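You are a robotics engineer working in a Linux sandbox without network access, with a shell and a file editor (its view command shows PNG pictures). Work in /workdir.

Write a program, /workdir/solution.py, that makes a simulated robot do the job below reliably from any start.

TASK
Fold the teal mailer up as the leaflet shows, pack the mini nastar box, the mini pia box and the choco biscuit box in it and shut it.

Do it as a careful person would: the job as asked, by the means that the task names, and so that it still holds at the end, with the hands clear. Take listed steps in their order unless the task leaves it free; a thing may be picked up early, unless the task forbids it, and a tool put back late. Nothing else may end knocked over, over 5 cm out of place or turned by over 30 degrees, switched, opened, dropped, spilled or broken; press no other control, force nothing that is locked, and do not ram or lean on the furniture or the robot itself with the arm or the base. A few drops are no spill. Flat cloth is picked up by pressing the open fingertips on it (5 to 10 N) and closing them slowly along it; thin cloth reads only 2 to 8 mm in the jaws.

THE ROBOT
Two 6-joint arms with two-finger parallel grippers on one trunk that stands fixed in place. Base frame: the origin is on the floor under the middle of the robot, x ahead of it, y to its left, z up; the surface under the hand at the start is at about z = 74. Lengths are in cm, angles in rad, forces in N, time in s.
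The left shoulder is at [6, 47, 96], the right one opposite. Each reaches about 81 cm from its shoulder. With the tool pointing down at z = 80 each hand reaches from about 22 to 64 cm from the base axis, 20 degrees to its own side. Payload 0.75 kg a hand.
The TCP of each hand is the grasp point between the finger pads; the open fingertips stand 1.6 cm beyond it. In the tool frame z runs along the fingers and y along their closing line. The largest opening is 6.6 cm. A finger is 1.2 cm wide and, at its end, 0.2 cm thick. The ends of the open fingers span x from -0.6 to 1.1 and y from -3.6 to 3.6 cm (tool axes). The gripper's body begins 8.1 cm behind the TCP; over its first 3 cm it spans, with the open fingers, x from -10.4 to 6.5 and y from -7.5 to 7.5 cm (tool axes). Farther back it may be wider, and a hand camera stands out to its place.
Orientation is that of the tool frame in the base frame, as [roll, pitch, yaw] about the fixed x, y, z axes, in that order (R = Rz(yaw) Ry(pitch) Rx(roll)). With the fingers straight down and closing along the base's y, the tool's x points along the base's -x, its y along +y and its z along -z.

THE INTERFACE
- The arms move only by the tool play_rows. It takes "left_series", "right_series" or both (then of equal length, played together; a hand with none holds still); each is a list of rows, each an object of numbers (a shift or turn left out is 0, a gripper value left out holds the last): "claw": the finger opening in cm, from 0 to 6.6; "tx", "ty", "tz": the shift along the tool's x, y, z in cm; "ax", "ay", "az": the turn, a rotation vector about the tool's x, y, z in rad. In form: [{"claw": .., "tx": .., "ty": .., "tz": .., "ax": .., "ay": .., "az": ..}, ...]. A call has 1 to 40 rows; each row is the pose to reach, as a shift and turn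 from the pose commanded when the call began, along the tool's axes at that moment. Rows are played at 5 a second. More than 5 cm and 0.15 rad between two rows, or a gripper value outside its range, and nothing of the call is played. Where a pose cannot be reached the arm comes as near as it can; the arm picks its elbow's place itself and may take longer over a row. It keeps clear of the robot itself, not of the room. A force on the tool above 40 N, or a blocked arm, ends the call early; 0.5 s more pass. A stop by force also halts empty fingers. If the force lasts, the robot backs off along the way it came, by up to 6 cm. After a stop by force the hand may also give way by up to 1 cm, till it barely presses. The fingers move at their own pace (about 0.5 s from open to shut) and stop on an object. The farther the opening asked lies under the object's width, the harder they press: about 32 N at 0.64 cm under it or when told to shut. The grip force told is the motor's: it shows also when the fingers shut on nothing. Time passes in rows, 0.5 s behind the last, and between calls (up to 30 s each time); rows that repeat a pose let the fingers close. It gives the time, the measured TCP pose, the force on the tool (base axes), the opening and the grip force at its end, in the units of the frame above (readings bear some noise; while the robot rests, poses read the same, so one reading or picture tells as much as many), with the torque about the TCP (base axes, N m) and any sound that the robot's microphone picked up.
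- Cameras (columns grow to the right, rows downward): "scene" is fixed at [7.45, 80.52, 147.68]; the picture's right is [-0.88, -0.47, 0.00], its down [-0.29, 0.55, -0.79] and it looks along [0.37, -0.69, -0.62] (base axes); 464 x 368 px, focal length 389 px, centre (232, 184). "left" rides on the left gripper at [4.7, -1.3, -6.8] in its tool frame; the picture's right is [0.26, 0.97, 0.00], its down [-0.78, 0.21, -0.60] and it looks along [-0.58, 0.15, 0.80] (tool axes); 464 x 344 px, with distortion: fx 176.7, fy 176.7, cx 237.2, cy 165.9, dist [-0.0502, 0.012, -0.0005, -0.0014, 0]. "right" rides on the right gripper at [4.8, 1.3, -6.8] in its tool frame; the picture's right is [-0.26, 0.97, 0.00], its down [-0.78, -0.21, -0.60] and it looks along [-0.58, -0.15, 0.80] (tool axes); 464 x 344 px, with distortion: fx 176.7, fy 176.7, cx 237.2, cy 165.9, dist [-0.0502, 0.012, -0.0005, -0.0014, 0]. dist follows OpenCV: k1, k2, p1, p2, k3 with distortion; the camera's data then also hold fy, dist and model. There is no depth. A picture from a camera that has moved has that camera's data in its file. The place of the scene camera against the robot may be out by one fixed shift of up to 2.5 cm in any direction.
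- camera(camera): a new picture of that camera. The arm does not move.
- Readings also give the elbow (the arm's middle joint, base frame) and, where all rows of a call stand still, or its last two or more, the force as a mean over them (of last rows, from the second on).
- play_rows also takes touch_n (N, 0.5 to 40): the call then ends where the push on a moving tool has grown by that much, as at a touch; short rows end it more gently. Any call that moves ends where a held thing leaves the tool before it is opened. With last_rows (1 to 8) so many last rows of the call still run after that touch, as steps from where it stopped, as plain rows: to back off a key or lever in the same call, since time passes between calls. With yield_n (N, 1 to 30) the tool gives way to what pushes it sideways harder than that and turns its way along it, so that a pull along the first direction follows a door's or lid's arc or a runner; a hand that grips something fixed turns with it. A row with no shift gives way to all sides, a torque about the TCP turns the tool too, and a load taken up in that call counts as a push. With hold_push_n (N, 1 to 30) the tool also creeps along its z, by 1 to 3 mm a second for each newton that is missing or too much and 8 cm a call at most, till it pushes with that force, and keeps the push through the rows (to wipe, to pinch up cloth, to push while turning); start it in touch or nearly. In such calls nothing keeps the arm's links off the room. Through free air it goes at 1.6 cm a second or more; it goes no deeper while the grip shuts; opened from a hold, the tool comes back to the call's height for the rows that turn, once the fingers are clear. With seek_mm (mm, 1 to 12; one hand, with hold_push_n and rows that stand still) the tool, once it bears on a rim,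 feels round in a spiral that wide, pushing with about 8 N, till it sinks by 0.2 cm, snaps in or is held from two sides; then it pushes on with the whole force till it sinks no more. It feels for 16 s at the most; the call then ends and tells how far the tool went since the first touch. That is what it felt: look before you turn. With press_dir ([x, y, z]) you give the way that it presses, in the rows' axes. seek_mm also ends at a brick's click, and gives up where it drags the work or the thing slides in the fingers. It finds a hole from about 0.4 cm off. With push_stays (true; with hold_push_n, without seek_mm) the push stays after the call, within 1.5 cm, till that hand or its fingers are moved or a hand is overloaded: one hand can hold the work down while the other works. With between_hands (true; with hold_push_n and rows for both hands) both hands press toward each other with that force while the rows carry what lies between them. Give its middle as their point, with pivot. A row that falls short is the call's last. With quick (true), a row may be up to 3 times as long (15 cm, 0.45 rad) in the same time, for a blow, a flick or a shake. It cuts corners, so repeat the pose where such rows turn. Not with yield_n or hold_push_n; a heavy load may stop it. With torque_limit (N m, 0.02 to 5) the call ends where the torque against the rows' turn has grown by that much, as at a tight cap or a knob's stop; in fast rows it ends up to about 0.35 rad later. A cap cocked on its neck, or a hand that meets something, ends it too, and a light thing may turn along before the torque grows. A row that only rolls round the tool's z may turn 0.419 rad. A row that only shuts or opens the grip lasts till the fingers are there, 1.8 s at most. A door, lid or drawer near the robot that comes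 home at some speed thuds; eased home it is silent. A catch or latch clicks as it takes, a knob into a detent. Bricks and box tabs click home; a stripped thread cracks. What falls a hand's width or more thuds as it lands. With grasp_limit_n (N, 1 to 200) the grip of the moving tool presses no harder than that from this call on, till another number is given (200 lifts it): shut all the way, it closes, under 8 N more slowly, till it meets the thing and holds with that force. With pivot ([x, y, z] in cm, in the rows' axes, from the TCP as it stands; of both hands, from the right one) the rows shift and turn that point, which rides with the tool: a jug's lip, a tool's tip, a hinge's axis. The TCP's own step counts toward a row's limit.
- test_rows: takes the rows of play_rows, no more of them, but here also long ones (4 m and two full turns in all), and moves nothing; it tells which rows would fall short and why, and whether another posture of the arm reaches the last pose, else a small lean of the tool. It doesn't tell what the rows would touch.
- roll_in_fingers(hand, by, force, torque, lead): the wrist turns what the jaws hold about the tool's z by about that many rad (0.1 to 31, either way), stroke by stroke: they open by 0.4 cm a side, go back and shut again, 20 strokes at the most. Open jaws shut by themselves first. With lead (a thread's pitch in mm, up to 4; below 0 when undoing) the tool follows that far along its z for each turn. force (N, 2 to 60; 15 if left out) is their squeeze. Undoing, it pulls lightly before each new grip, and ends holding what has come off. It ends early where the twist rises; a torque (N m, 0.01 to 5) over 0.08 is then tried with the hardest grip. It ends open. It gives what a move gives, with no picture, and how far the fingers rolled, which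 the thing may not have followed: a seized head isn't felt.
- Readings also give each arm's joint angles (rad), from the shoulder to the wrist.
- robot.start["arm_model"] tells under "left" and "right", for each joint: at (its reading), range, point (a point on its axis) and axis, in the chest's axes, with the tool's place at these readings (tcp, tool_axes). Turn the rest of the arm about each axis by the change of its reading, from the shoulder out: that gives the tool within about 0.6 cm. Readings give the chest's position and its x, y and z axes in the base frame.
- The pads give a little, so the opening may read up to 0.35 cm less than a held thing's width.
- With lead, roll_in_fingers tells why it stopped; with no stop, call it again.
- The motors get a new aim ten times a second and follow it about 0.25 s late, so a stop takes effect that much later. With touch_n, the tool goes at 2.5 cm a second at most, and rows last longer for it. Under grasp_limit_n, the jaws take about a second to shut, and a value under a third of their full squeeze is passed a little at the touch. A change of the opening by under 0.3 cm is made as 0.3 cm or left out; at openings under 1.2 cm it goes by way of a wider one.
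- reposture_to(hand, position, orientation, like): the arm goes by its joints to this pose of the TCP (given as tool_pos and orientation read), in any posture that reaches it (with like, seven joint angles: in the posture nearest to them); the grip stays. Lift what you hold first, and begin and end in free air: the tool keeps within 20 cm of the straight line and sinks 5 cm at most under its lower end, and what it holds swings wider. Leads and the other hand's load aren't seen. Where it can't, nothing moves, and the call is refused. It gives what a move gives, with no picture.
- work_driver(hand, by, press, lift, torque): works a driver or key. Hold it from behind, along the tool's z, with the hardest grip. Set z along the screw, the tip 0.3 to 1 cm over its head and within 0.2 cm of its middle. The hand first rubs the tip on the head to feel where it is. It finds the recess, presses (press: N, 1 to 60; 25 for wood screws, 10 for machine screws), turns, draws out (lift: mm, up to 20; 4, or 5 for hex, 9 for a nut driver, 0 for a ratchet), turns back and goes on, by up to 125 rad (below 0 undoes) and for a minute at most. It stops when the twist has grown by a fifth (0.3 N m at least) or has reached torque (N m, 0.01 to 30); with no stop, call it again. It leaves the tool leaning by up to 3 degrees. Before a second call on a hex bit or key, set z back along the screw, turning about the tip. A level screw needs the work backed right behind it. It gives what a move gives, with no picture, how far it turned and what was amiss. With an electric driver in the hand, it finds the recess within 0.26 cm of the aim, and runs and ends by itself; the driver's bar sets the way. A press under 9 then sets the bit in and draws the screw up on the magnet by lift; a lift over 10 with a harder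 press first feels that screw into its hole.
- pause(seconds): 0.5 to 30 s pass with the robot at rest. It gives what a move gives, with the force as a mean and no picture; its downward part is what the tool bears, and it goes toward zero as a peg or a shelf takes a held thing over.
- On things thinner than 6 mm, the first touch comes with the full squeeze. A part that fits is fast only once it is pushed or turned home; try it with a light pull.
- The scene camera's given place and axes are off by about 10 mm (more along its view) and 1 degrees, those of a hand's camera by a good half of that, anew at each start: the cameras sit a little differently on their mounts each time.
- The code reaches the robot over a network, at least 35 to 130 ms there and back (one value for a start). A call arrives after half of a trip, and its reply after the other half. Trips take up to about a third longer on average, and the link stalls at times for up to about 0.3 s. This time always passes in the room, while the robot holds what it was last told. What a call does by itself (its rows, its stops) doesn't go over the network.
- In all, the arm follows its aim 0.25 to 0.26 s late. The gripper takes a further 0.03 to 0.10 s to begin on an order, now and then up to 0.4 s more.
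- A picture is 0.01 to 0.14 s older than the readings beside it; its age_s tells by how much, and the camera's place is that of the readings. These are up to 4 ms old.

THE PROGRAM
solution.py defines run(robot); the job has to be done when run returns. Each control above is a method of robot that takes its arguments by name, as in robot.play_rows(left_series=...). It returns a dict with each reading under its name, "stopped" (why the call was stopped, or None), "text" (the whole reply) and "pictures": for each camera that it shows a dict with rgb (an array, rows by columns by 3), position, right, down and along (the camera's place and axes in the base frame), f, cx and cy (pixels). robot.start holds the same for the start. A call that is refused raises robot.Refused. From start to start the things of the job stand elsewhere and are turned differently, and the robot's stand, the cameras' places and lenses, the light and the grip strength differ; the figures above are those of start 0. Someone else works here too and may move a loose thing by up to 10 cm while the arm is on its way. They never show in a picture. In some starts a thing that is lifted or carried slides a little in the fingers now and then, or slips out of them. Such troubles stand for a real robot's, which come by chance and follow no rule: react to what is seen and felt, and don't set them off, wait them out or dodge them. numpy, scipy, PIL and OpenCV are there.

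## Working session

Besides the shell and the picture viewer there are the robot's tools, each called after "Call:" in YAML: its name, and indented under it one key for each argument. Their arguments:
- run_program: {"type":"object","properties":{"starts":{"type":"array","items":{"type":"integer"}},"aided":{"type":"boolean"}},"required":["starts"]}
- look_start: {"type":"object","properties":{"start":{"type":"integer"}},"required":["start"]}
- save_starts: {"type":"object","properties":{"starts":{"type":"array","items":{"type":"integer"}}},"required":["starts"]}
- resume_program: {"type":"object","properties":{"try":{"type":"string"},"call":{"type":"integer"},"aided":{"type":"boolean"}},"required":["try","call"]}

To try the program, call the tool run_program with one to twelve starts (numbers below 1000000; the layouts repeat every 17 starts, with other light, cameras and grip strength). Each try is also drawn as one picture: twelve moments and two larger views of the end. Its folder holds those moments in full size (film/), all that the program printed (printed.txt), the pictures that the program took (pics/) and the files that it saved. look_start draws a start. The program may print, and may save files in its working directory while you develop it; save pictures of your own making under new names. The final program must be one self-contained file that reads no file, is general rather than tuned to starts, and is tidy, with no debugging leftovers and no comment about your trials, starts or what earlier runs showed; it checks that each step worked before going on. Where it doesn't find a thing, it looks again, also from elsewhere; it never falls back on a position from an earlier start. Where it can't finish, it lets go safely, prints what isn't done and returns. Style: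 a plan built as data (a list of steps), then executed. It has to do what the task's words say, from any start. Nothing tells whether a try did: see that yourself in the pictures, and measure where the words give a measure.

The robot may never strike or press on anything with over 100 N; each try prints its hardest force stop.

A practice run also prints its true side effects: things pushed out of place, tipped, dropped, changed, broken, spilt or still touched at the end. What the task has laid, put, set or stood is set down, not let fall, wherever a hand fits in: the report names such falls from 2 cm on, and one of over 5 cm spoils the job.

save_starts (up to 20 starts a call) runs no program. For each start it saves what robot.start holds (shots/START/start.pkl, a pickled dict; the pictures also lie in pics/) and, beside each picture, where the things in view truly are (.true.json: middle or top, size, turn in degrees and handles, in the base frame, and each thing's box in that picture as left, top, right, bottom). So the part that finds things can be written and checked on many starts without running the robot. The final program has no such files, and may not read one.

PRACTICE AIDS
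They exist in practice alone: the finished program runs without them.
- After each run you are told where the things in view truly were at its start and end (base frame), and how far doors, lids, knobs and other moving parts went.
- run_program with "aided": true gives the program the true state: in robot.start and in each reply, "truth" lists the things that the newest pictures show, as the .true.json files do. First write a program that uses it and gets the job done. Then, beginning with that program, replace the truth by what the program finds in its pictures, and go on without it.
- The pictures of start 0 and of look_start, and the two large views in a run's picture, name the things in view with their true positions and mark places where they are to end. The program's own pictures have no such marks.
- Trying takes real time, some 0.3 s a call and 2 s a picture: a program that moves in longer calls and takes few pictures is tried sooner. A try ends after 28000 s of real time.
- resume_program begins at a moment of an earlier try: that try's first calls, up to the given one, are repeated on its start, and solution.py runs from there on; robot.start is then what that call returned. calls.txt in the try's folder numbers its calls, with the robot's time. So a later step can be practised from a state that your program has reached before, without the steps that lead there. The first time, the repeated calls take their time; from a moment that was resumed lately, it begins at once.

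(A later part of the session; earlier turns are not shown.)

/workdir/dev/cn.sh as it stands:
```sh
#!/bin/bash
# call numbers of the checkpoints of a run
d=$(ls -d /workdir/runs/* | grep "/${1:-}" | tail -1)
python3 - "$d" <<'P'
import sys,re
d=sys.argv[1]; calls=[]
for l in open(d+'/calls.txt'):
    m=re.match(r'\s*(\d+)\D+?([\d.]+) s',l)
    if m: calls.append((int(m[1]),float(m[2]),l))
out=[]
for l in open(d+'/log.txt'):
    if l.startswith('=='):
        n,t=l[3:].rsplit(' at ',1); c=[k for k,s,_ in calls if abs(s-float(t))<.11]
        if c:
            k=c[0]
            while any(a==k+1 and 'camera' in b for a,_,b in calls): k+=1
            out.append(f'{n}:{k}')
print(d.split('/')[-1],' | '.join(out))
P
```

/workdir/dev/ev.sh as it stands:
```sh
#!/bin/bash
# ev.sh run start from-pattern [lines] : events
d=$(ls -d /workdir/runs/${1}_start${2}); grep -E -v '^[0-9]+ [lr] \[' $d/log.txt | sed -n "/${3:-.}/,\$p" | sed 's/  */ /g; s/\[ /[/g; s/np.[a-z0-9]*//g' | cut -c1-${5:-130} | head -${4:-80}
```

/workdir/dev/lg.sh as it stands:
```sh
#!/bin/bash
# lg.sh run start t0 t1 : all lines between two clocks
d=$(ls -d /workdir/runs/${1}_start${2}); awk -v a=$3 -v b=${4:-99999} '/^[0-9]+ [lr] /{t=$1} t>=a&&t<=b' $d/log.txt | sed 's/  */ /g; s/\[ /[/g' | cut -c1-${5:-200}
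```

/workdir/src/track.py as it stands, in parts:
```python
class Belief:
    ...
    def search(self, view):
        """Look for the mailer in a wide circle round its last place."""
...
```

Call:
run_program:
  starts: [28,29,17,19]
  aided: true

```text
start 28: the program ran to its end; ended at 1621 s after 736 calls; force stops 0; side effects: none; picture: runs/050_start28/film.png
truly, at the start (base frame, cm): teal mailer middle [34.3, -12.2, 74.1], turned -89.0 degrees; mini nastar box middle [23.0, 33.0, 74.8], turned 139.0 degrees; teal mailer inside top [34.7, -12.2, 74.3], turned -89.0 degrees; mini pia box middle [38.1, -44.8, 74.8], turned -52.0 degrees; choco biscuit box middle [47.6, -32.3, 74.8], turned 16.0 degrees; teal mailer left outer wall middle [34.2, 0.3, 74.1], turned to -0.0 degrees (shut 90.0, open 0.0); teal mailer left wall top middle [34.1, 4.3, 74.1], turned to 0.0 degrees (shut 90.0, open 0.0); teal mailer left back ear middle [42.6, -1.4, 74.1], turned to 0.0 degrees (shut 90.0, open 0.0); teal mailer left inner wall middle [34.1, 8.2, 74.1], turned to 0.0 degrees (shut 90.0, open 0.0); teal mailer left front ear middle [25.8, -1.7, 74.1], turned to -0.0 degrees (shut 90.0, open 0.0); teal mailer back wall middle [42.9, -12.1, 74.1], turned to -0.0 degrees (shut 90.0, open 0.0); teal mailer front wall middle [25.8, -12.3, 74.1], turned to -0.0 degrees (shut 90.0, open 0.0); teal mailer left lid wing middle [51.0, -1.6, 74.1], turned to 0.0 degrees (shut 90.0, open 0.0); teal mailer right inner wall middle [34.6, -32.6, 74.1], turned to 0.0 degrees (shut 90.0, open 0.0); teal mailer lid middle [51.3, -12.0, 74.1], turned to -0.0 degrees (shut 90.0, open 0.0); teal mailer right wall top middle [34.5, -28.7, 74.1], turned to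 0.0 degrees (shut 90.0, open 0.0)
truly, at the end (base frame, cm): teal mailer middle [37.8, -6.1, 74.2], turned -95.0 degrees; mini nastar box middle [37.3, -8.2, 75.1], turned -94.0 degrees; mini pia box middle [37.8, -7.7, 76.7], turned 84.0 degrees; choco biscuit box middle [38.3, -5.8, 78.3], turned -97.0 degrees; teal mailer right wall top middle [37.1, -14.6, 81.4], turned to 93.6 degrees (shut 90.0, open 0.0); teal mailer left wall top middle [38.5, 2.3, 81.4], turned to 94.8 degrees (shut 90.0, open 0.0); teal mailer right lid wing middle [37.0, -13.6, 80.1], turned to 94.0 degrees (shut 90.0, open 0.0); teal mailer right outer wall middle [37.1, -15.0, 77.8], turned to 89.6 degrees (shut 90.0, open 0.0); teal mailer left lid wing middle [38.2, 1.0, 80.2], turned to 101.3 degrees (shut 90.0, open 0.0); teal mailer left outer wall middle [38.5, 2.7, 77.8], turned to 89.6 degrees (shut 90.0, open 0.0); teal mailer right inner wall middle [37.2, -14.3, 77.8], turned to 85.9 degrees (shut 90.0, open 0.0); teal mailer lid middle [38.2, -6.2, 82.7], turned to 74.6 degrees (shut 90.0, open 0.0); teal mailer tuck flap middle [33.4, -5.8, 80.7], turned to 101.9 degrees (shut 90.0, open 0.0); teal mailer front wall middle [32.9, -5.8, 77.8], turned to 89.6 degrees (shut 90.0, open 0.0); teal mailer back wall middle [42.7, -6.5, 77.8], turned to 89.9 degrees (shut 90.0, open 0.0); leaflet middle [67.7, 20.2, 87.3], turned -88.0 degrees
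truly, parts that move: teal mailer left outer wall turns from 90 (shut) to 0 (open) degrees: -0 at the start, -0.1 to 90.4 on the way, 89.6 at the end; teal mailer left wall top turns from 90 (shut) to 0 (open) degrees: 0 at the start, 0 to 95.3 on the way, 94.8 at the end; teal mailer left back ear turns from 90 (shut) to 0 (open) degrees: 0 at the start, -67.1 to 160.1 on the way, 89.4 at the end; teal mailer left inner wall turns from 90 (shut) to 0 (open) degrees: 0 at the start, 0 to 108.7 on the way, 84.6 at the end; teal mailer left front ear turns from 90 (shut) to 0 (open) degrees: -0 at the start, -27.9 to 162.5 on the way, 89.4 at the end; teal mailer back wall turns from 90 (shut) to 0 (open) degrees: -0 at the start, -0 to 96.3 on the way, 89.9 at the end; teal mailer front wall turns from 90 (shut) to 0 (open) degrees: -0 at the start, -0 to 148.8 on the way, 89.6 at the end; teal mailer left lid wing turns from 90 (shut) to 0 (open) degrees: 0 at the start, 0 to 169.9 on the way, 101.3 at the end
In the move tuck, the right hand cannot reach [44. -4. 93.].
In the move crease_flap, the right hand cannot reach [ 32. -18.  76.].
In the move crease_flap, the right hand cannot reach [ 32. -18.  76.].
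Could not shut the lid: it did not work in 6 tries. Not done: shut the lid

start 29: the program ran to its end; ended at 1453 s after 674 calls; force stops 6, the hardest at 65 N; side effects: none; picture: runs/050_start29/film.png
truly, at the start (base frame, cm): teal mailer middle [25.3, -4.9, 74.1], turned -96.0 degrees; mini nastar box middle [22.8, 33.2, 74.8], turned 78.0 degrees; teal mailer inside top [25.7, -4.9, 74.3], turned -96.0 degrees; mini pia box middle [33.4, -32.1, 74.8], turned 169.0 degrees; choco biscuit box middle [50.4, -26.5, 74.8], turned -123.0 degrees; teal mailer left back ear middle [34.9, 4.8, 74.1], turned to 0.0 degrees (shut 90.0, open 0.0); teal mailer right back ear middle [32.5, -16.4, 74.1], turned to 0.0 degrees (shut 90.0, open 0.0); teal mailer right lid wing middle [40.9, -17.0, 74.1], turned to 0.0 degrees (shut 90.0, open 0.0); teal mailer right inner wall middle [23.1, -25.1, 74.1], turned to 0.0 degrees (shut 90.0, open 0.0); teal mailer right wall top middle [23.5, -21.2, 74.1], turned to 0.0 degrees (shut 90.0, open 0.0); teal mailer left lid wing middle [43.2, 3.6, 74.1], turned to 0.0 degrees (shut 90.0, open 0.0); teal mailer left outer wall middle [26.7, 7.6, 74.1], turned to -0.0 degrees (shut 90.0, open 0.0); teal mailer right outer wall middle [23.9, -17.3, 74.1], turned to -0.0 degrees (shut 90.0, open 0.0); teal mailer left wall top middle [27.2, 11.5, 74.1], turned to 0.0 degrees (shut 90.0, open 0.0); teal mailer back wall middle [33.9, -5.8, 74.1], turned to -0.0 degrees (shut 90.0, open 0.0); teal mailer left inner wall middle [27.6, 15.4, 74.1], turned to 0.0 degrees (shut 90.0, open 0.0)
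truly, at the end (base frame, cm): teal mailer middle [36.7, -2.4, 74.2], turned -89.0 degrees; mini nastar box middle [36.8, -2.1, 75.0], turned -89.0 degrees; mini pia box middle [36.9, -2.8, 76.6], turned 91.0 degrees; choco biscuit box middle [37.0, -2.4, 78.2], turned -89.0 degrees; teal mailer right wall top middle [36.8, -10.9, 81.4], turned to 93.7 degrees (shut 90.0, open 0.0); teal mailer left wall top middle [36.7, 6.1, 81.4], turned to 94.8 degrees (shut 90.0, open 0.0); teal mailer right lid wing middle [36.6, -9.9, 79.8], turned to 94.4 degrees (shut 90.0, open 0.0); teal mailer right outer wall middle [36.8, -11.2, 77.8], turned to 89.6 degrees (shut 90.0, open 0.0); teal mailer left lid wing middle [36.4, 5.1, 79.8], turned to 94.0 degrees (shut 90.0, open 0.0); teal mailer left outer wall middle [36.7, 6.5, 77.8], turned to 89.7 degrees (shut 90.0, open 0.0); teal mailer right inner wall middle [36.8, -10.5, 77.8], turned to 85.7 degrees (shut 90.0, open 0.0); teal mailer lid middle [36.9, -2.4, 82.4], turned to 77.8 degrees (shut 90.0, open 0.0); teal mailer tuck flap middle [32.2, -2.4, 80.0], turned to 100.1 degrees (shut 90.0, open 0.0); teal mailer front wall middle [31.8, -2.4, 77.8], turned to 89.4 degrees (shut 90.0, open 0.0); teal mailer back wall middle [41.6, -2.3, 77.8], turned to 90.7 degrees (shut 90.0, open 0.0); leaflet middle [68.1, 34.2, 87.3], turned -71.0 degrees
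truly, parts that move: teal mailer left back ear turns from 90 (shut) to 0 (open) degrees: 0 at the start, -74.2 to 165.9 on the way, 90 at the end; teal mailer right back ear turns from 90 (shut) to 0 (open) degrees: 0 at the start, -74.2 to 158.8 on the way, 89.4 at the end; teal mailer right lid wing turns from 90 (shut) to 0 (open) degrees: 0 at the start, -25.7 to 163.5 on the way, 94.4 at the end; teal mailer right inner wall turns from 90 (shut) to 0 (open) degrees: 0 at the start, 0 to 109.7 on the way, 85.7 at the end; teal mailer right wall top turns from 90 (shut) to 0 (open) degrees: 0 at the start, -0.7 to 96.4 on the way, 93.7 at the end; teal mailer left lid wing turns from 90 (shut) to 0 (open) degrees: 0 at the start, 0 to 164.2 on the way, 94 at the end; teal mailer left outer wall turns from 90 (shut) to 0 (open) degrees: -0 at the start, -0.1 to 90.4 on the way, 89.7 at the end; teal mailer right outer wall turns from 90 (shut) to 0 (open) degrees: -0 at the start, -0 to 90.4 on the way, 89.6 at the end
In the move pack, a hand was stopped.
In the move crease_flap, the right hand cannot reach [ 32. -15.  74.].
In the move crease_flap, a hand was stopped.
In the move crease_flap, a hand was stopped.
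In the move crease_flap, a hand was stopped.
In the move crease_flap, a hand was stopped.
In the move crease_flap, a hand was stopped.
Could not shut the lid: it did not work in 6 tries. Not done: shut the lid

start 17: the program ran to its end; ended at 1005 s after 455 calls; force stops 5, the hardest at 40 N; side effects: none; picture: runs/050_start17/film.png
truly, at the start (base frame, cm): teal mailer middle [29.2, -5.7, 74.1], turned -84.0 degrees; mini nastar box middle [46.1, 26.9, 74.8], turned -18.0 degrees; teal mailer inside top [29.6, -5.6, 74.3], turned -84.0 degrees; mini pia box middle [57.4, -21.1, 74.8], turned -151.0 degrees; choco biscuit box middle [48.9, -38.7, 74.8], turned 165.0 degrees; teal mailer left back ear middle [36.5, 5.8, 74.1], turned to 0.0 degrees (shut 90.0, open 0.0); teal mailer right inner wall middle [31.2, -25.9, 74.1], turned to 0.0 degrees (shut 90.0, open 0.0); teal mailer left wall top middle [27.6, 10.7, 74.1], turned to 0.0 degrees (shut 90.0, open 0.0); teal mailer right wall top middle [30.8, -22.1, 74.1], turned to 0.0 degrees (shut 90.0, open 0.0); teal mailer left outer wall middle [28.0, 6.8, 74.1], turned to -0.0 degrees (shut 90.0, open 0.0); teal mailer left inner wall middle [27.2, 14.6, 74.1], turned to 0.0 degrees (shut 90.0, open 0.0); teal mailer right back ear middle [38.6, -15.4, 74.1], turned to 0.0 degrees (shut 90.0, open 0.0); teal mailer right outer wall middle [30.4, -18.1, 74.1], turned to -0.0 degrees (shut 90.0, open 0.0); teal mailer left lid wing middle [44.9, 6.3, 74.1], turned to 0.0 degrees (shut 90.0, open 0.0); teal mailer right lid wing middle [47.0, -14.3, 74.1], turned to 0.0 degrees (shut 90.0, open 0.0); teal mailer left front ear middle [19.8, 4.1, 74.1], turned to -0.0 degrees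 (shut 90.0, open 0.0)
truly, at the end (base frame, cm): teal mailer middle [37.6, -2.6, 74.1], turned -94.0 degrees; mini nastar box middle [45.7, 33.9, 74.8], turned 0.0 degrees; teal mailer inside top [38.0, -2.7, 74.3], turned -94.0 degrees; mini pia box middle [57.7, -28.2, 74.8], turned 90.0 degrees; choco biscuit box middle [48.9, -38.7, 74.8], turned 165.0 degrees; teal mailer left wall top middle [38.7, 10.7, 80.2], turned to 42.4 degrees (shut 90.0, open 0.0); teal mailer left inner wall middle [38.4, 7.4, 81.8], turned to 64.8 degrees (shut 90.0, open 0.0); teal mailer right inner wall middle [36.1, -23.0, 74.2], turned to -0.0 degrees (shut 90.0, open 0.0); teal mailer left lid wing middle [46.4, 7.1, 85.1], turned to 1.2 degrees (shut 90.0, open 0.0); teal mailer right lid wing middle [44.8, -13.6, 85.1], turned to 1.2 degrees (shut 90.0, open 0.0); teal mailer right wall top middle [36.4, -19.1, 74.2], turned to 0.0 degrees (shut 90.0, open 0.0); teal mailer left outer wall middle [38.5, 8.5, 77.0], turned to 51.1 degrees (shut 90.0, open 0.0); teal mailer right front ear middle [34.2, -10.8, 77.7], turned to 92.8 degrees (shut 90.0, open 0.0); teal mailer left front ear middle [35.5, 5.9, 77.7], turned to 92.8 degrees (shut 90.0, open 0.0); teal mailer right outer wall middle [36.7, -15.1, 74.2], turned to 0.0 degrees (shut 90.0, open 0.0); teal mailer left back ear middle [41.2, 5.5, 77.7], turned to 92.9 degrees (shut 90.0, open 0.0)
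truly, parts that move: teal mailer left back ear turns from 90 (shut) to 0 (open) degrees: 0 at the start, -70.1 to 161.9 on the way, 92.9 at the end; teal mailer right inner wall turns from 90 (shut) to 0 (open) degrees: 0 at the start, 0 to 0.1 on the way, -0 at the end; teal mailer left wall top turns from 90 (shut) to 0 (open) degrees: 0 at the start, 0 to 80.2 on the way, 42.4 at the end; teal mailer right wall top turns from 90 (shut) to 0 (open) degrees: 0 at the start, -0.1 to 0.1 on the way, 0 at the end; teal mailer left outer wall turns from 90 (shut) to 0 (open) degrees: -0 at the start, -0 to 90 on the way, 51.1 at the end; teal mailer left inner wall turns from 90 (shut) to 0 (open) degrees: 0 at the start, 0 to 112 on the way, 64.8 at the end; teal mailer right back ear turns from 90 (shut) to 0 (open) degrees: 0 at the start, -70.1 to 159.3 on the way, 93.5 at the end; teal mailer right outer wall turns from 90 (shut) to 0 (open) degrees: -0 at the start, -0 to 1 on the way, 0 at the end
In the move roll_side, a hand was stopped.
In the move roll_side, a hand was stopped.
In the move roll_side, a hand was stopped.
In the move roll_side, a hand was stopped.
In the move roll_side, a hand was stopped.
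Could not roll the left side wall over the ears: it did not work in 6 tries. Not done: roll the left side wall over the ears; roll the right side wall over the ears; pack the mini nastar box; pack the mini pia box; pack the choco biscuit box; fold the tuck flap; fold the right wing in; fold the left wing in; shut the lid

start 19: the program ran to its end; ended at 1658 s after 757 calls; force stops 0; side effects: none; picture: runs/050_start19/film.png
truly, at the start (base frame, cm): teal mailer middle [26.5, 6.2, 74.1], turned -79.0 degrees; mini nastar box middle [35.0, 37.6, 74.8], turned 95.0 degrees; teal mailer inside top [26.9, 6.3, 74.3], turned -79.0 degrees; mini pia box middle [22.6, -26.2, 74.8], turned 85.0 degrees; choco biscuit box middle [38.1, -22.9, 74.8], turned -75.0 degrees; teal mailer right inner wall middle [30.3, -13.8, 74.1], turned to 0.0 degrees (shut 90.0, open 0.0); teal mailer right wall top middle [29.6, -10.0, 74.1], turned to 0.0 degrees (shut 90.0, open 0.0); teal mailer right outer wall middle [28.8, -6.1, 74.1], turned to -0.0 degrees (shut 90.0, open 0.0); teal mailer right back ear middle [36.7, -2.7, 74.1], turned to 0.0 degrees (shut 90.0, open 0.0); teal mailer right front ear middle [20.2, -5.8, 74.1], turned to -0.0 degrees (shut 90.0, open 0.0); teal mailer back wall middle [34.9, 7.8, 74.1], turned to -0.0 degrees (shut 90.0, open 0.0); teal mailer left outer wall middle [24.1, 18.5, 74.1], turned to -0.0 degrees (shut 90.0, open 0.0); teal mailer left back ear middle [32.7, 18.3, 74.1], turned to 0.0 degrees (shut 90.0, open 0.0); teal mailer right lid wing middle [44.9, -0.8, 74.1], turned to 0.0 degrees (shut 90.0, open 0.0); teal mailer front wall middle [18.1, 4.6, 74.1], turned to -0.0 degrees (shut 90.0,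 open 0.0); teal mailer left front ear middle [16.2, 15.1, 74.1], turned to -0.0 degrees (shut 90.0, open 0.0)
truly, at the end (base frame, cm): teal mailer middle [35.7, -5.8, 74.1], turned -97.0 degrees; mini nastar box middle [35.9, -6.1, 75.1], turned 83.0 degrees; mini pia box middle [36.1, -6.2, 76.7], turned 82.0 degrees; choco biscuit box middle [36.3, -6.2, 78.3], turned -100.0 degrees; teal mailer left lid wing middle [44.5, 3.5, 85.2], turned to 0.9 degrees (shut 90.0, open 0.0); teal mailer right wall top middle [34.7, -14.3, 81.4], turned to 94.4 degrees (shut 90.0, open 0.0); teal mailer left wall top middle [36.8, 2.6, 81.5], turned to 82.9 degrees (shut 90.0, open 0.0); teal mailer right lid wing middle [40.3, -13.5, 86.7], turned to 103.5 degrees (shut 90.0, open 0.0); teal mailer right outer wall middle [34.7, -14.6, 77.8], turned to 89.6 degrees (shut 90.0, open 0.0); teal mailer left outer wall middle [36.8, 2.9, 77.8], turned to 89.7 degrees (shut 90.0, open 0.0); teal mailer right inner wall middle [34.8, -13.9, 77.8], turned to 85.0 degrees (shut 90.0, open 0.0); teal mailer left inner wall middle [36.7, 2.2, 78.0], turned to 96.5 degrees (shut 90.0, open 0.0); teal mailer right back ear middle [37.5, -14.6, 77.6], turned to 89.4 degrees (shut 90.0, open 0.0); teal mailer tuck flap middle [43.8, -6.8, 91.5], turned to 79.9 degrees (shut 90.0, open 0.0); teal mailer lid middle [43.3, -6.8, 85.3], turned to -35.4 degrees (shut 90.0, open 0.0); teal mailer front wall middle [30.8, -5.3, 77.8], turned to 89.2 degrees (shut 90.0, open 0.0)
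truly, parts that move: teal mailer right inner wall turns from 90 (shut) to 0 (open) degrees: 0 at the start, 0 to 109.3 on the way, 85 at the end; teal mailer right wall top turns from 90 (shut) to 0 (open) degrees: 0 at the start, 0 to 99.1 on the way, 94.4 at the end; teal mailer right outer wall turns from 90 (shut) to 0 (open) degrees: -0 at the start, -0 to 90.3 on the way, 89.6 at the end; teal mailer right back ear turns from 90 (shut) to 0 (open) degrees: 0 at the start, -71.1 to 158.2 on the way, 89.4 at the end; teal mailer right front ear turns from 90 (shut) to 0 (open) degrees: -0 at the start, -33.9 to 158.4 on the way, 89.4 at the end; teal mailer back wall turns from 90 (shut) to 0 (open) degrees: -0 at the start, -0 to 97.6 on the way, 90 at the end; teal mailer left outer wall turns from 90 (shut) to 0 (open) degrees: -0 at the start, -0.1 to 90.2 on the way, 89.7 at the end; teal mailer left back ear turns from 90 (shut) to 0 (open) degrees: 0 at the start, -71.1 to 172 on the way, 89.5 at the end
In the move pry, a hand fell short.
In the move crease_tab, a hand was stopped.
In the move crease_tab, a hand cannot reach [49.  3. 77.].
In the move crease_tab, a hand cannot reach [48.  2. 76.].
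In the move crease_tab, a hand cannot reach [48.  2. 76.].
In the move raise_side, a hand cannot reach [37. -0. 87.].
In the move raise_side, a hand cannot reach [37. -0. 87.].
In the move raise_side, a hand cannot reach [37.  0. 87.].
In the move raise_side, a hand cannot reach [36. -1. 87.].
In the move raise_side, a hand cannot reach [36. -1. 87.].
Could not fold the right wing in: it did not work in 6 tries. Not done: fold the right wing in; fold the left wing in; shut the lid
```

```bash
cd /workdir; cat > dev/e2.sh <<'P'
#!/bin/bash
# e2.sh run start from lines drop-regex
/workdir/dev/ev.sh $1 $2 "$3" ${4:-60} 400 | sed -E "s/ (${5:-[lr][fb]e|[lr][ito]})=-?[0-9]+//g; s/ peek / /" | cut -c1-${6:-130}
P
chmod +x dev/e2.sh; dev/e2.sh 050 29 'fold the tuck' 48; echo; dev/e2.sh 050 28 'fold the tuck' 75
```

```text
== fold the tuck flap at 1082.4
- right crease_flap 140 
 see 0.73 342 front=93 back=89 lid=-36 [37.2 -1.5 -87.1] [-0.3 0.1 -0.1] !front=89
 r held back=89 front=89 lw=1 lid=-38 [37.5 -1.5 -87. ] 
 r over flap=139 front=89 lw=1 lid=-36 rw=-26 [37.5 -1.5 -86.9] 
 see 0.67 342 front=93 back=89 lid=-39 flap=83 rw=-8 [37.2 -1.5 -86.8] [-0.3 -0. 0.1] !front=89 !rw=-12
== fold the right wing in at 1123.9
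- right crease_tab wing 158 
 r in flap=81 front=90 lid=-41 rw=145 [37.5 -1.6 -87. ] 
 r down flap=81 front=90 lid=-40 rw=163 [37.5 -1.6 -87. ] 
 see 0.55 354 front=95 back=89 lid=-33 flap=83 lw=4 rw=94 [37.3 -1.5 -89.5] [-0.2 0. -2.5] !front=90 !lid=-39
== fold the left wing in at 1151.3
- left crease_tab wing 158 
 see 0.76 331 front=95 back=89 lid=-36 flap=81 rw=93 [37.2 -1.9 -87.1] [-0.3 -0.3 -0.2]
 see 0.76 331 front=95 back=90 lid=-37 flap=81 rw=93 [37.2 -2.1 -86.8] [-0.2 -0.4 -0.6] !front=90
 l in flap=81 front=90 lw=144 lid=-39 [37.5 -1.7 -86.2] 
 l down flap=81 front=90 lw=163 lid=-40 [37.4 -1.7 -86. ] 
 see 0.74 346 front=94 back=90 lid=-38 flap=81 lw=99 rw=93 [37.2 -2.1 -86.5] [-0.2 -0.4 -0.4] !front=90 !lw=94
== shut the lid at 1203.7
- right tip_lid 58 
 see 0.75 348 front=94 back=91 lid=-39 flap=81 lw=97 rw=93 [37.2 -1.6 -86.5] [-0.2 0.1 -0.4]
 see 0.76 349 front=94 back=91 lid=-39 flap=81 lw=96 rw=93 [37.2 -1.6 -86.5] [-0.2 0.1 -0.4] !front=90
 r over lw=94 lid=49 rw=94 [36.9 -1.9 -89.1] 
 see 0.95 316 front=90 back=91 lid=19 flap=81 lw=96 rw=95 [36.7 -1.9 -90.2] [-0.2 0. -1.2]
- right tuck 
 see 0.85 335 front=91 back=91 lid=18 flap=81 lw=96 rw=95 [36.7 -2.3 -89.6] [-0.3 -0.4 -0.6]
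 lean 0.3
 r above back=91 flap=82 front=90 lw=94 lid=18 rw=94 [36.9 -1.9 -88.9] 
 r bent back=90 flap=125 front=90 lw=94 lid=24 rw=94 [36.9 -1.9 -89.2] 
 r in back=91 flap=125 front=90 lw=94 lid=56 rw=94 [37. -2. -89.3] 
 r down back=91 flap=88 front=89 lw=94 lid=92 rw=94 [36.7 -2.3 -89.9] 
 r pressed back=91 flap=88 front=89 lw=94 lid=92 rw=94 [36.7 -2.3 -89.9] 
 see 0.72 292 front=91 back=92 lid=109 flap=63 lw=96 rw=95 [36.5 -2.2 -91.4] [-0.2 0.1 -1.5]
- right crease_flap 140 
 see 0.71 301 front=93 back=92 lid=110 flap=64 lw=96 rw=95 [36.5 -2.1 -90.7] [-0.2 0.2 -0.7] !lid=90 !flap=90
 RECOVER the right hand cannot reach [32. -15. 74.]
 see 0.72 307 front=93 back=91 lid=124 flap=43 lw=96 rw=95 [36.5 -2.3 -90.3] [-0.3 0. -0.4]
- right crease_flap 140 1
 see 0.69 283 front=93 back=92 lid=124 flap=43 lw=96 rw=95 [36.5 -2.3 -90.1] [-0.3 0. -0.3] !front=89 !lid=79 !flap=99
 ['stopped in row 19 (right hand): the force on the tool passed its limit at 65 N (the readings are from after the stop); the comm
 RECOVER a hand was stopped
 see 0.70 311 front=93 back=92 lid=124 flap=43 lw=96 rw=95 [36.4 -2.3 -90.2] [-0.3 0. -0.3]
- right crease_flap 140 2
 see 0.67 290 front=93 back=92 lid=123 flap=43 lw=96 rw=95 [36.5 -2.3 -90.1] [-0.3 0. -0.3] !front=89 !lid=79 !flap=99
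 ['stopped in row 18 (right hand): the force on the tool passed its limit at 60 N (the readings are from after the stop); the comm
 RECOVER a hand was stopped
 see 0.69 312 front=93 back=91 lid=123 flap=43 lw=96 rw=95 [36.5 -2.3 -90.2] [-0.3 0. -0.4]
- right crease_flap 140 3

== fold the tuck flap at 985.2
- None drag 
 drag {'left': (-8.3, -1.2, 7.8), 'right': (8.3, -1.2, 7.8)} 11 [37.3 -6. -100. ]
 see 0.67 339 front=93 back=89 lid=-39 [38.5 -1.3 -97.9] [0.2 0.4 0. ]
 see 0.68 343 front=95 back=90 lid=-38 [37.5 -5.7 -101.2] [0.3 0.4 -1. ]
- right crease_flap 140 
 see 0.68 339 front=97 back=89 lid=-38 [37.5 -5.7 -101. ] [0.3 0.3 -0.9] !front=89
 r held back=89 flap=1 front=90 lid=-40 rw=1 [37.2 -6. -100.1] 
 r over flap=139 front=90 lid=-38 rw=-20 [37.2 -6. -100. ] 
 see 0.77 333 front=97 back=89 lid=-42 flap=84 lw=4 rw=-7 [37.4 -5.7 -100. ] [0.2 0.4 0. ] !front=90
== fold the right wing in at 1066.3
- right crease_tab wing 158 
 r in flap=82 front=90 lid=-42 rw=146 [37.1 -6.1 -101.1] 
 r down flap=82 front=90 lid=-43 rw=163 [37.1 -6.1 -101.1] 
 see 0.62 331 front=96 back=88 lid=-34 flap=84 lw=4 rw=95 [37.5 -5.6 -103.2] [0.4 0.5 -2.1] !front=90 !lid=-40 !lw=1
== fold the left wing in at 1093.5
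- left crease_tab wing 158 
 see 0.64 330 front=96 back=89 lid=-36 flap=83 rw=94 [37.4 -5.8 -100.3] [0.2 0.3 0.9]
 see 0.68 333 front=96 back=89 lid=-37 flap=82 rw=94 [37.4 -5.8 -100.9] [0.2 0.3 1.1] !front=90
 l in flap=82 front=90 lw=144 lid=-37 [37.1 -6. -100.9] 
 l down flap=82 front=90 lw=166 lid=-35 [37.1 -6. -100.9] 
 see 0.77 345 front=96 back=90 lid=-36 flap=82 lw=40 rw=93 [37.2 -5.8 -100.8] [0.1 0.2 -0. ] !front=90
- left crease_tab wing 158 1
 l in flap=81 front=90 lw=146 lid=-35 [37.1 -6. -100.9] 
 l down flap=81 front=90 lw=170 lid=-35 [37.1 -5.9 -100.1] 
 see 0.75 344 front=96 back=89 lid=-34 flap=81 lw=40 rw=93 [37.2 -5.8 -100.5] [0.1 0.2 -0.4] !front=90
- left crease_tab wing 158 2
 l in flap=81 front=90 lw=144 lid=-34 [37.1 -5.9 -100.1] 
 l down flap=81 front=90 lw=170 lid=-36 [37. -5.9 -99.9] 
 see 0.79 342 front=96 back=90 lid=-33 flap=81 lw=96 rw=93 [37.2 -5.7 -100.3] [0.1 0.2 -0.2] !front=90
== shut the lid at 1197.9
- right tip_lid 58 
 see 0.73 340 front=97 back=91 lid=-34 flap=81 lw=97 rw=93 [37.4 -5.4 -100.8] [0.3 0.5 -0.6] !lw=102
 see 0.71 337 front=97 back=91 lid=-34 flap=81 lw=98 rw=93 [37.4 -5.4 -101. ] [0.3 0.5 -0.8] !front=90 !lw=102
 r over lw=106 lid=48 rw=95 [36.7 -5.7 -102.1] 
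 see 0.87 318 front=97 back=90 lid=20 flap=79 lw=98 rw=95 [36.9 -5.4 -103.5] [0.2 0.4 -1.3] !front=90 !lw=102
- right tuck 
 see 0.80 329 front=97 back=90 lid=20 flap=80 lw=98 rw=94 [36.7 -5.4 -102.2] [0.1 0.2 -0.1]
 lean 0.3
 r above back=91 flap=81 front=90 lw=102 lid=18 rw=95 [36.7 -5.6 -102.1] 
 r bent back=90 flap=111 front=90 lw=101 lid=29 rw=95 [37.4 -5.6 -101.9] 
 r in back=91 flap=112 front=90 lw=101 lid=59 rw=95 [37.6 -5.8 -101.9] 
 r down back=91 flap=107 front=90 lw=101 lid=66 rw=95 [37.5 -5.4 -101.8] 
 r pressed back=91 flap=106 front=90 lw=101 lid=67 rw=96 [37.5 -5.4 -101.8] 
 see 0.73 275 front=97 back=90 lid=39 flap=83 lw=98 rw=95 [36. -5.3 -103.9] [0.1 0.5 0.3]
- right crease_flap 140 
 see 0.65 324 front=97 back=89 lid=38 flap=82 lw=98 rw=95 [36. -5.2 -103.4] [0.1 0.6 0.8] !front=90
 r held flap=80 lw=102 lid=40 rw=95 [36. -5.7 -103.9] 
 r over flap=100 front=90 lw=107 lid=24 rw=92 [37.7 -5.3 -94. ] 
 see 1.05 354 front=89 back=90 lid=18 flap=68 lw=98 rw=95 [37.5 -4.9 -95.9] [0.2 0.6 0.1] !lw=109
- right crease_flap 140 1
 r held flap=68 front=90 lw=110 lid=19 rw=95 [37.4 -5.3 -95.8] 
 r over flap=100 front=90 lw=115 lid=26 rw=91 [39.3 -4.5 -84. ] 
 see 1.04 344 front=89 back=90 lid=17 flap=66 lw=98 rw=95 [39.2 -4.2 -86. ] [0.2 0.5 0. ] !lid=14 !flap=72 !lw=116
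- right crease_flap 140 2
 r held flap=71 front=90 lw=115 lid=14 rw=95 [39. -4.5 -85.8] 
 r over flap=104 front=90 lw=123 lid=27 rw=94 [41.3 -3.2 -73.2] 
 see 0.94 338 front=85 back=90 lid=14 flap=73 lw=98 rw=96 [40.6 -3.3 -78.7] [0.1 0.6 -0. ] !front=90 !lid=9 !flap=78 !lw=116
- right tuck 1
 see 0.80 310 front=90 back=88 lid=7 flap=73 lw=98 rw=94 [40.3 -3.3 -77.4] [0.2 0.2 0.5] !flap=78
 lean 0.8
 RECOVER the right hand cannot reach [44. -4. 93.]
 see 0.94 355 front=89 back=89 lid=4 flap=77 lw=100 rw=96 [40.3 -3. -77.7] [0.2 0.5 0.2]
- None drag 
 drag {'left': (-8.3, -1.2, 7.8), 'right': (8.3, -1.2, 7.8)} 11 [37.3 -6. -100. ]
 see 0.90 358 front=89 back=89 lid=4 flap=77 lw=100 rw=96 [40.3 -3. -77.7] [0.2 0.5 0.3]
 see 0.88 333 front=89 back=90 lid=3 flap=77 lw=100 rw=97 [37.5 -5.9 -97.8] [0.2 0.5 0.2]
- right tip_lid 58 1
 see 0.93 350 front=91 back=90 lid=3 flap=76 lw=101 rw=98 [37.5 -5.9 -97.9] [0.2 0.5 0.2]
 r over lw=101 lid=56 rw=95 [37.2 -6.4 -98.1] 
 see 0.83 316 front=91 back=90 lid=28 flap=76 lw=101 rw=98 [37.3 -6. -99.3] [0.2 0.4 -0.5]
- right tuck 2
 see 0.88 326 front=93 back=90 lid=27 flap=77 lw=101 rw=98 [37.2 -6.2 -98.4] [-0. 0.2 0.3]
 lean 0.3
 r above back=91 flap=78 front=90 lw=101 lid=26 rw=95 [37.2 -6.4 -98.7] 
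```

```bash
cd /workdir; dev/e2.sh 050 28 'pack the mini nastar' 20; dev/e2.sh 050 28 'tuck 2' 14; echo; dev/e2.sh 050 29 'pack the mini nastar' 24; grep -B8 'RECOVER' runs/050_start29/log.txt | head -9 | cut -c1-110
```

```text
== pack the mini nastar box at 847.9
- None pack mini nastar box 
 see 0.78 317 front=89 back=89 lid=-38 [38. -6.8 -95.1] [0.2 0.3 -0. ]
 good mini nast [22.99 33.28 139.26] fill 1.01 [23.0, 33.0, 74.8] 139.0 0
 carry left [22.99 33.28 139.26] -24 (array([37.96, -6.79, -95.15]), 2.45) 0
 width 4.79
 good mini nast [38.1 -3.38 83.12] fill 1.00 [38.0, -3.6, 75.1] -96.0 0
 see 0.48 322 front=89 back=85 lid=-36 [38.3 -3.6 -97.2] [-0. -2. 0.6] !back=89
== pack the mini pia box at 896.7
- None pack mini pia box 
 good mini pia [38.45 -44.26 127.98] fill 0.93 [38.1, -44.8, 74.8] -52.0 0
 carry right [38.45 -44.26 127.98] 0 (array([38.3 , -3.63, -97.2 ]), 2.95) 0
 width 4.94
 good mini pia [38.08 -3.52 82.31] fill 0.84 [38.0, -3.8, 76.7] 82.0 0
 see 0.72 329 front=91 back=89 lid=-37 [38.5 -1.4 -98.4] [0.2 0.3 -0.5]
== pack the choco biscuit box at 938.8
- None pack choco biscuit box 
 good choco bis [56.28 -36.06 -0.28] fill 0.89 [56.0, -36.5, 74.8] 0.0 0
 carry right [56.28 -36.06 -0.28] 0 (array([38.54, -1.44, -98.44]), 4.55) 0
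 width 4.67
- right tuck 2
 see 0.88 326 front=93 back=90 lid=27 flap=77 lw=101 rw=98 [37.2 -6.2 -98.4] [-0. 0.2 0.3]
 lean 0.3
 r above back=91 flap=78 front=90 lw=101 lid=26 rw=95 [37.2 -6.4 -98.7] 
 r bent back=90 flap=114 front=90 lw=101 lid=35 rw=95 [37.9 -6.5 -98. ] 
 r in back=91 flap=113 front=90 lw=101 lid=60 rw=95 [38.1 -6.8 -98.1] 
 r down back=91 flap=107 front=90 lw=101 lid=67 rw=95 [37.8 -6.6 -98.9] 
 r pressed back=91 flap=106 front=90 lw=101 lid=67 rw=96 [37.8 -6.6 -98.9] 
 see 0.75 276 front=93 back=90 lid=39 flap=83 lw=101 rw=98 [36.3 -6.5 -100. ] [0.1 0.5 0.1]
- right crease_flap 140 3
 see 0.76 276 front=93 back=90 lid=39 flap=83 lw=101 rw=98 [36.3 -6.4 -99.4] [0. 0.5 0.6] !front=90
 r held flap=81 lw=101 lid=42 rw=95 [36.5 -6.8 -99. ] 
 r over flap=102 lw=111 lid=32 rw=91 [38.6 -6.1 -86.9] 
 see 1.05 342 front=89 back=90 lid=18 flap=73 lw=101 rw=98 [37.8 -6.1 -91.7] [0.1 0.5 0.1] !lw=109 !rw=93

== pack the mini nastar box at 911.1
- None pack mini nastar box 
 see 0.83 318 front=89 back=89 lid=-37 [37.3 -1.9 -88.1] [-0.2 -0.3 -0.4]
 good mini nast [27.83 34.13 0.69] fill 1.01 [28.1, 34.3, 74.7] -179.0 0
 carry left [27.83 34.13 180.69] 0 (array([37.27, -1.89, -88.1 ]), 2.45) 0
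 ['stopped in row 6 (left hand): the force on the tool passed its limit at 40 N (the readings are from after the stop); the comman
 RECOVER a hand was stopped
 see 0.72 337 front=92 back=89 lid=-37 [37.3 -1.5 -88.1] [-0.2 0.1 -0.4]
- None pack mini nastar box 1
 good mini nast None fill 1.01 [31.4, 38.8, 74.7] 179.0 0
 see 0.72 341 front=93 back=89 lid=-37 [37.3 -1.5 -88.3] [-0.2 0. -0.6]
 good mini nast [31.22 38.66 -1.93] fill 1.00 [31.4, 38.8, 74.7] 179.0 0
 good mini nast [31.37 38.59 -1.04] fill 1.02 [31.4, 38.8, 74.7] 179.0 0
 carry left [31.37 38.59 -1.04] 0 (array([37.27, -1.54, -88.26]), 2.45) 180
 width 4.78
 good mini nast [37.2 -1.37 92.32] fill 0.96 [37.5, -1.2, 75.0] -87.0 0
 see 0.77 341 front=92 back=89 lid=-37 [37.2 -1.9 -86.8] [-0.3 -0.2 -0.6]
== pack the mini pia box at 999.5
- None pack mini pia box 
 good mini pia [32.11 -38.08 0.79] fill 0.86 [32.8, -38.0, 74.8] -179.0 0
 carry right [32.11 -38.08 0.79] 0 (array([37.18, -1.94, -86.83]), 2.95) 0
 width 4.93
 good mini pia [37.07 -2.24 92.51] fill 0.85 [37.5, -2.0, 76.6] 93.0 0
 see 0.69 343 front=92 back=89 lid=-37 [37.2 -1.7 -87.3] [-0.2 -0. -0.4]
   carry left [ 27.83  34.13 180.69] 0 (array([ 37.27,  -1.89, -88.1 ]), 2.45) 0
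925 l [-36.3 -8.2 8.3] e 0.09 0.13 -0.12 F 0 2 3 w 6.58 
927 l [-36.3 -8.2 3.3] e 0.14 -0.12 -0.10 F -0 2 3 w 6.58 
928 l [-36.4 -8.1 3.4] e -0.13 -0.27 -0.21 F 2 1 -4 w 6.58 
929 l [-36.2 -8.0 3.5] e 0.03 -0.13 -0.11 F -3 -3 -2 w 6.58 
930 l [-36.3 -8.1 3.5] e 0.12 -0.03 -0.15 F 2 4 -2 w 6.58 
932 l [-36.3 -8.1 1.0] e 0.13 -0.05 0.55 F -1 -0 3 w 6.58 STOP stopped in row 6 (left hand): the force on the 
    ['stopped in row 6 (left hand): the force on the tool passed its limit at 40 N (the readings are from afte
   RECOVER a hand was stopped
```

```bash
cd /workdir; dev/e2.sh 050 17 'roll the left' 32 'front|back|lid|[lr]w' 150; grep -B9 'RECOVER' runs/050_start17/log.txt | head -10 | cut -c1-110
```

```text
== roll the left side wall over the ears at 724.5
- left pry left inner (-23.92, -2) (-1, 0) (0, -1) 1 {'left top': 14, 'left inner': 46} 2.2 
 l pried lbe=93 lfe=93 li=22 lo=6 lt=29 rbe=94 rfe=93 [37.1 -2. -90.8] 
 see 0.97 415 lfe=97 lbe=95 li=26 rfe=95 rbe=94 [37.5 -2. -90.2] [0.4 0. 0.7] !lfe=93 !li=9
- left raise_side 
 l under lbe=93 lfe=93 li=10 lo=5 lt=16 rbe=94 rfe=93 [37.1 -2. -90.8] 
 l up lbe=93 lfe=93 li=5 lo=89 lt=9 rbe=94 rfe=93 [37.1 -2. -90.8] 
 see 0.97 404 lfe=96 lbe=95 lo=49 li=18 rfe=95 rbe=94 [37.3 -1.9 -89.5] [0.3 0. 0.4] !lfe=93 !lt=12 !li=9
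- left roll_side 
 l squeezed lbe=90 lfe=90 li=112 lo=90 lt=68 rbe=94 rfe=93 [37. -2. -90.1] 
 l pressed lbe=90 lfe=90 li=109 lo=90 lt=71 rbe=94 rfe=93 [36.9 -1.9 -89.1] 
 l pressed lbe=90 lfe=90 li=109 lo=90 lt=71 rbe=94 rfe=93 [36.8 -1.6 -88.1] 
 l pressed lbe=90 lfe=90 li=108 lo=90 lt=72 rbe=94 rfe=93 [36.7 -1.5 -87.8] 
 l pressed lbe=92 lfe=89 li=73 lo=51 lt=45 rbe=94 rfe=93 [36.7 -1.5 -88.1] 
 see 0.80 363 lfe=96 lbe=95 lo=64 lt=96 li=91 rfe=95 rbe=92 [37.9 -1.5 -87.2] [1.2 0.1 0.8] !back=80 !lid=-36 !lfe=89 !lt=42 !li=65
- left roll_side 1
 ['stopped in row 26 (left hand): the force on the tool passed its limit at 40 N (the readings are from after the stop); the commanded pose is now the
 RECOVER a hand was stopped
 see 0.74 351 lfe=97 lbe=95 lo=55 lt=69 li=86 rfe=94 rbe=93 [37. -1.3 -87.8] [0.3 0.3 0.2] !lfe=89 !lo=51 !lt=42 !li=61
- left roll_side 2
 see 0.75 366 lfe=97 lbe=95 lo=53 lt=68 li=86 rfe=94 rbe=94 [37.1 -1.4 -88. ] [0.3 0.2 0.2] !lfe=89 !lt=42 !li=61
 ['stopped in row 24 (left hand): the force on the tool passed its limit at 40 N (the readings are from after the stop); the commanded pose is now the
 RECOVER a hand was stopped
 see 0.92 338 lfe=97 lbe=95 lo=53 lt=46 li=68 rfe=94 rbe=94 [37.1 -1.4 -88.2] [0.3 0.2 0.1] !lfe=92 !lt=42
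- left roll_side 3
 see 0.99 339 lfe=97 lbe=95 lo=52 lt=46 li=67 rfe=94 rbe=94 [37.2 -1.5 -88.2] [0.3 0. 0.5] !lfe=92
 ['stopped in row 25 (left hand): the force on the tool passed its limit at 40 N (the readings are from after the stop); the commanded pose is now the
 RECOVER a hand was stopped
 see 1.09 348 lfe=97 lbe=95 lo=52 lt=31 li=84 rfe=93 rbe=94 [37.5 -1.8 -90.5] [0.3 0.1 0.4] !lfe=93 !lt=42 !li=65
- left roll_side 4
 see 0.92 348 lfe=97 lbe=95 lo=51 lt=30 li=83 rfe=93 rbe=94 [37.6 -2. -90.7] [0.3 -0. 0.3] !lfe=93 !lt=42 !li=65
 ['stopped in row 25 (left hand): the force on the tool passed its limit at 40 N (the readings are from after the stop); the commanded pose is now the
  peek l pressed back=80 front=89 lbe=92 lfe=89 li=73 lo=51 lt=45 lw=1 rbe=94 rfe=93 [ 36.7  -1.5 -88.1] 
824 l [-8.2 -0.4 12.6] e -0.27 0.24 -0.32 F 0 -0 -4 w 0.0 
827 l [-21.0 -3.0 15.0] e 0.08 -0.17 -0.04 F 3 6 -3 w 6.58 
  see 0.80 363 front=89 back=88 lid=-43 lfe=96 lbe=95 lo=64 lt=96 li=91 rfe=95 rbe=92 [ 37.9  -1.5 -87.2] [1.2
- left roll_side 1
831 l [-22.7 -0.4 11.6] e -0.14 -0.01 0.17 F -1 0 -4 w 4.87 
832 l [-22.7 -0.4 8.6] e -0.05 0.10 -0.15 F 1 2 4 w 4.87 
838 l [-7.7 -0.4 1.8] e 3.15 0.20 6.16 F 6 3 3 w 4.34 STOP stopped in row 26 (left hand): the force on the too
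    ['stopped in row 26 (left hand): the force on the tool passed its limit at 40 N (the readings are from aft
   RECOVER a hand was stopped
```

```bash
cd /workdir; cat > dev/rolls.py <<'P'
import sys,re,glob
for f in sorted(sum((glob.glob(f'/workdir/runs/{a}*/log.txt') for a in sys.argv[1:]),[])):
    cur=None;out=''
    for l in open(f):
        if l.startswith('- '):
            cur=l.split()[1][0] if 'roll_side' in l else None
            if cur: out+='\n   '+cur+':'
        elif cur and 'click' in l: out+=' CLICK'
        elif cur and 'STOP' in l: out+=' STOP'
        elif cur and 'peek' in l:
            g=lambda k:(re.search(f' {cur}{k}=(-?\\d+)',l) or [0,'?'])[1]
            out+=f" {l.split()[2][:2]}({g('o')},{g('t')},{g('i')})"
    if out: print(f.split('/')[-2],out)
P
python3 dev/rolls.py 04[6-9] 050; dev/lg.sh 050 17 785 822 110 | grep -v peek
```

```text
048_start5 
   l: sq(90,70,110) CLICK pr(90,81,99) pr(90,95,84)
049_start0 
   l: sq(90,70,110) CLICK pr(90,81,99) pr(90,95,85)
   r: sq(90,71,109) CLICK pr(90,83,98) STOP pr(90,95,86)
049_start11 
   l: sq(90,70,110) CLICK pr(90,82,98) pr(90,95,85)
049_start12 
   l: sq(90,70,110) pr(90,79,102) pr(90,79,101) pr(90,78,102) CLICK pr(90,95,86)
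   r: sq(90,73,108) CLICK pr(90,82,98) pr(90,95,84)
049_start8 
   l: sq(90,72,108) CLICK pr(90,82,98) pr(90,95,85)
   r: sq(90,70,110) CLICK pr(90,82,98) pr(90,95,85)
050_start17 
   l: sq(90,68,112) pr(90,71,109) pr(90,71,109) pr(90,72,108) pr(51,45,73)
   l: STOP
   l: STOP
   l: STOP
   l: STOP
   l: STOP
050_start19 
   l: sq(90,68,112) pr(90,72,108) pr(90,72,108) pr(90,72,108) CLICK pr(90,82,98)
   r: sq(90,71,109) CLICK pr(90,82,99) pr(90,95,85)
050_start28 
   l: sq(90,71,109) CLICK pr(90,82,98) pr(90,95,85)
   r: sq(90,70,110) CLICK pr(90,81,99) pr(90,95,85)
050_start29 
   l: sq(90,72,108) CLICK pr(90,82,98) pr(90,95,84)
   r: sq(89,76,95) pr(89,75,97) CLICK pr(90,82,98) pr(90,95,84)
790 l [-7.7 -0.4 1.8] e 0.01 0.50 0.35 F -8 -4 4 w 2.52 
792 l [-8.5 -0.4 1.8] e 0.08 0.60 0.19 F 10 6 -2 w 0.83 
793 l [-8.5 -0.4 1.8] e 0.07 0.59 0.19 F 9 6 -3 w 0.91 
795 l [-8.5 -0.4 1.3] e -0.07 -0.11 -0.90 F 7 2 5 w 0.98 
797 l [-8.5 -0.4 1.3] e -0.07 -0.11 -0.90 F 3 1 -2 w 0.97 
798 l [-8.5 -0.4 1.8] e -0.22 -0.41 -1.06 F 12 4 -12 w 0.9 
802 l [-8.5 -0.4 1.3] e -0.27 -0.51 -1.10 F 1 -2 17 w 0.92 
804 l [-8.5 -0.4 1.3] e -0.26 -0.48 -1.03 F 1 -3 -1 w 0.94 
806 l [-8.5 -0.4 1.8] e -0.34 -0.56 -1.17 F 10 4 -13 w 0.88 
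809 l [-8.5 -0.4 1.3] e -0.40 -0.63 -1.07 F 2 -2 25 w 0.89 
812 l [-8.5 -0.4 1.3] e -0.37 -0.56 -1.01 F -2 -4 -2 w 0.94 
813 l [-8.5 -0.4 1.3] e -0.36 -0.54 -1.01 F -2 -3 -2 w 0.94 
815 l [-8.5 -0.4 1.3] e -0.67 -0.13 -1.00 F -1 -1 -2 w 3.04 
816 l [-8.5 -0.4 9.8] e -0.26 0.29 -0.10 F -1 0 -5 w 3.04 
818 l [-8.2 -0.4 9.1] e -0.25 0.26 0.02 F -8 -6 0 w 0.0 
821 l [-8.2 -0.4 7.6] e -0.03 0.41 0.15 F 3 2 22 w 0.0 
```

```bash
cd /workdir; dev/e2.sh 050 19 'lay the blank' 150 'xx' 140 | grep -v -E '^ r (held|under|pried|up|over|in) ' | sed -n '1,42p'; dev/cn.sh 050_start17; dev/cn.sh 050_start29
```

```text
== lay the blank square at 184.2
- None drag 
 drag {'left': (-10.6, 8.5, 0.55), 'right': (20, 0, 0.55)} 11 [37.3 -6. -100. ]
 see 0.96 258 [26.2 6.2 -78.3] [-0.2 0. 0.7]
 see 0.94 329 [37.3 -4.7 -100.1] [-0.2 0.1 0.8]
- None drag 1
 drag {'left': (-13, 0, 0.55), 'right': (20, 0, 0.55)} 11 [37.3 -6. -100. ]
 see 0.94 329 [37.3 -4.6 -100.1] [-0.2 0.1 0.7]
 see 0.95 327 [37.2 -5.8 -100.5] [-0.1 0.1 0.7]
== measure the blank at 273.5
- None calibrate 
 used 11111111111 [37.28 -5.73 -100.58] 73.62
 see 1.00 353 [37.3 -5.7 -100.6] [-0.1 0.2 0.6]
 touch error left -0.06
 touch error right 0.05
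 see 0.93 333 [37.3 -5.8 -100.7] [0. 0.1 0.6]
== keep the room free at 362.5
== raise the front wall at 362.5
- right pry front (2.2, -12.2) (0, -1) (1, 0) 1 {'front': 88} 3.8 
 see 0.95 332 [37.3 -5.8 -100.6] [-0.1 0.1 0.6]
 see 0.96 350 front=55 [37.3 -5.8 -100.6] [-0.1 0.1 0.6]
== stand the back wall up at 403.5
- right pry right back ear (12.86, 8.6) (1, 0) (0, -1) 1 {'right back ear': 48} 2.5 
 see 0.92 377 front=55 [37.3 -5.9 -100.7] [-0.1 0.1 0.6]
 ['left hand out of reach, approached as far as the arm can: row 13 (row 13: joint 2 at its end (1 is at the shoulder); short by 1.1 cm and 
 RECOVER a hand fell short
 see 0.93 322 front=55 [36. -2.6 -97. ] [-0.1 0.1 0.6]
- None drag 
 drag {'left': (-14.5, 0, 0.55), 'right': (14.5, 0, 0.55)} 11 [37.3 -6. -100. ]
 see 0.94 340 front=54 [36. -2.6 -96.9] [-0.1 0.2 0.7]
 see 0.94 351 front=54 [37.3 -5.8 -100.4] [-0.1 0.1 0.8]
- right pry right back ear (12.86, 8.6) (1, 0) (0, -1) 1 {'right back ear': 48} 2.5 1
 see 0.93 352 front=54 [37.3 -5.7 -100.5] [-0.1 0.1 0.7]
 see 0.96 367 front=54 rbe=29 [37.4 -5.8 -100.4] [-0. 0.1 0.5]
- right raise_back 84 
 see 0.96 341 front=54 rbe=29 [37.3 -5.8 -100.3] [-0.1 0. 0.7]
 see 0.92 373 front=54 rbe=29 [37.4 -5.9 -100.1] [-0. 0.1 0.7]
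 see 0.92 334 front=54 back=40 rbe=-4 [37.4 -6. -100.3] [-0.1 0.1 0.8]
- right crease_back 156 -68 
 see 1.04 335 front=54 back=40 [37.4 -6. -100.3] [-0.1 0. 0.7]
 see 0.96 341 front=54 back=40 rbe=-3 [37.5 -6.1 -100.2] [-0.1 0.1 0.7]
 dwell [-0.21 -0.46 -0.49]
050_start17 find the things:3 | make room:42 | lay the blank square:95 | measure the blank:125 | keep the room free:159 | raise the front wall:159 | stand the back wall up:173 | stand the front wall up:239 | fold the right back ear in:255 | fold the right front ear in:275 | fold the left back ear in:286 | fold the left front ear in:307 | roll the left side wall over the ears:318 | end:455
050_start29 find the things:3 | make room:42 | lay the blank square:108 | measure the blank:123 | keep the room free:157 | raise the front wall:157 | stand the back wall up:171 | stand the front wall up:237 | fold the right back ear in:253 | fold the right front ear in:273 | fold the left back ear in:284 | fold the left front ear in:305 | roll the left side wall over the ears:316 | roll the right side wall over the ears:356 | pack the mini nastar box:410 | pack the mini pia box:454 | pack the choco biscuit box:474 | fold the tuck flap:492 | fold the right wing in:509 | fold the left wing in:520 | shut the lid:541 | end:674
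```

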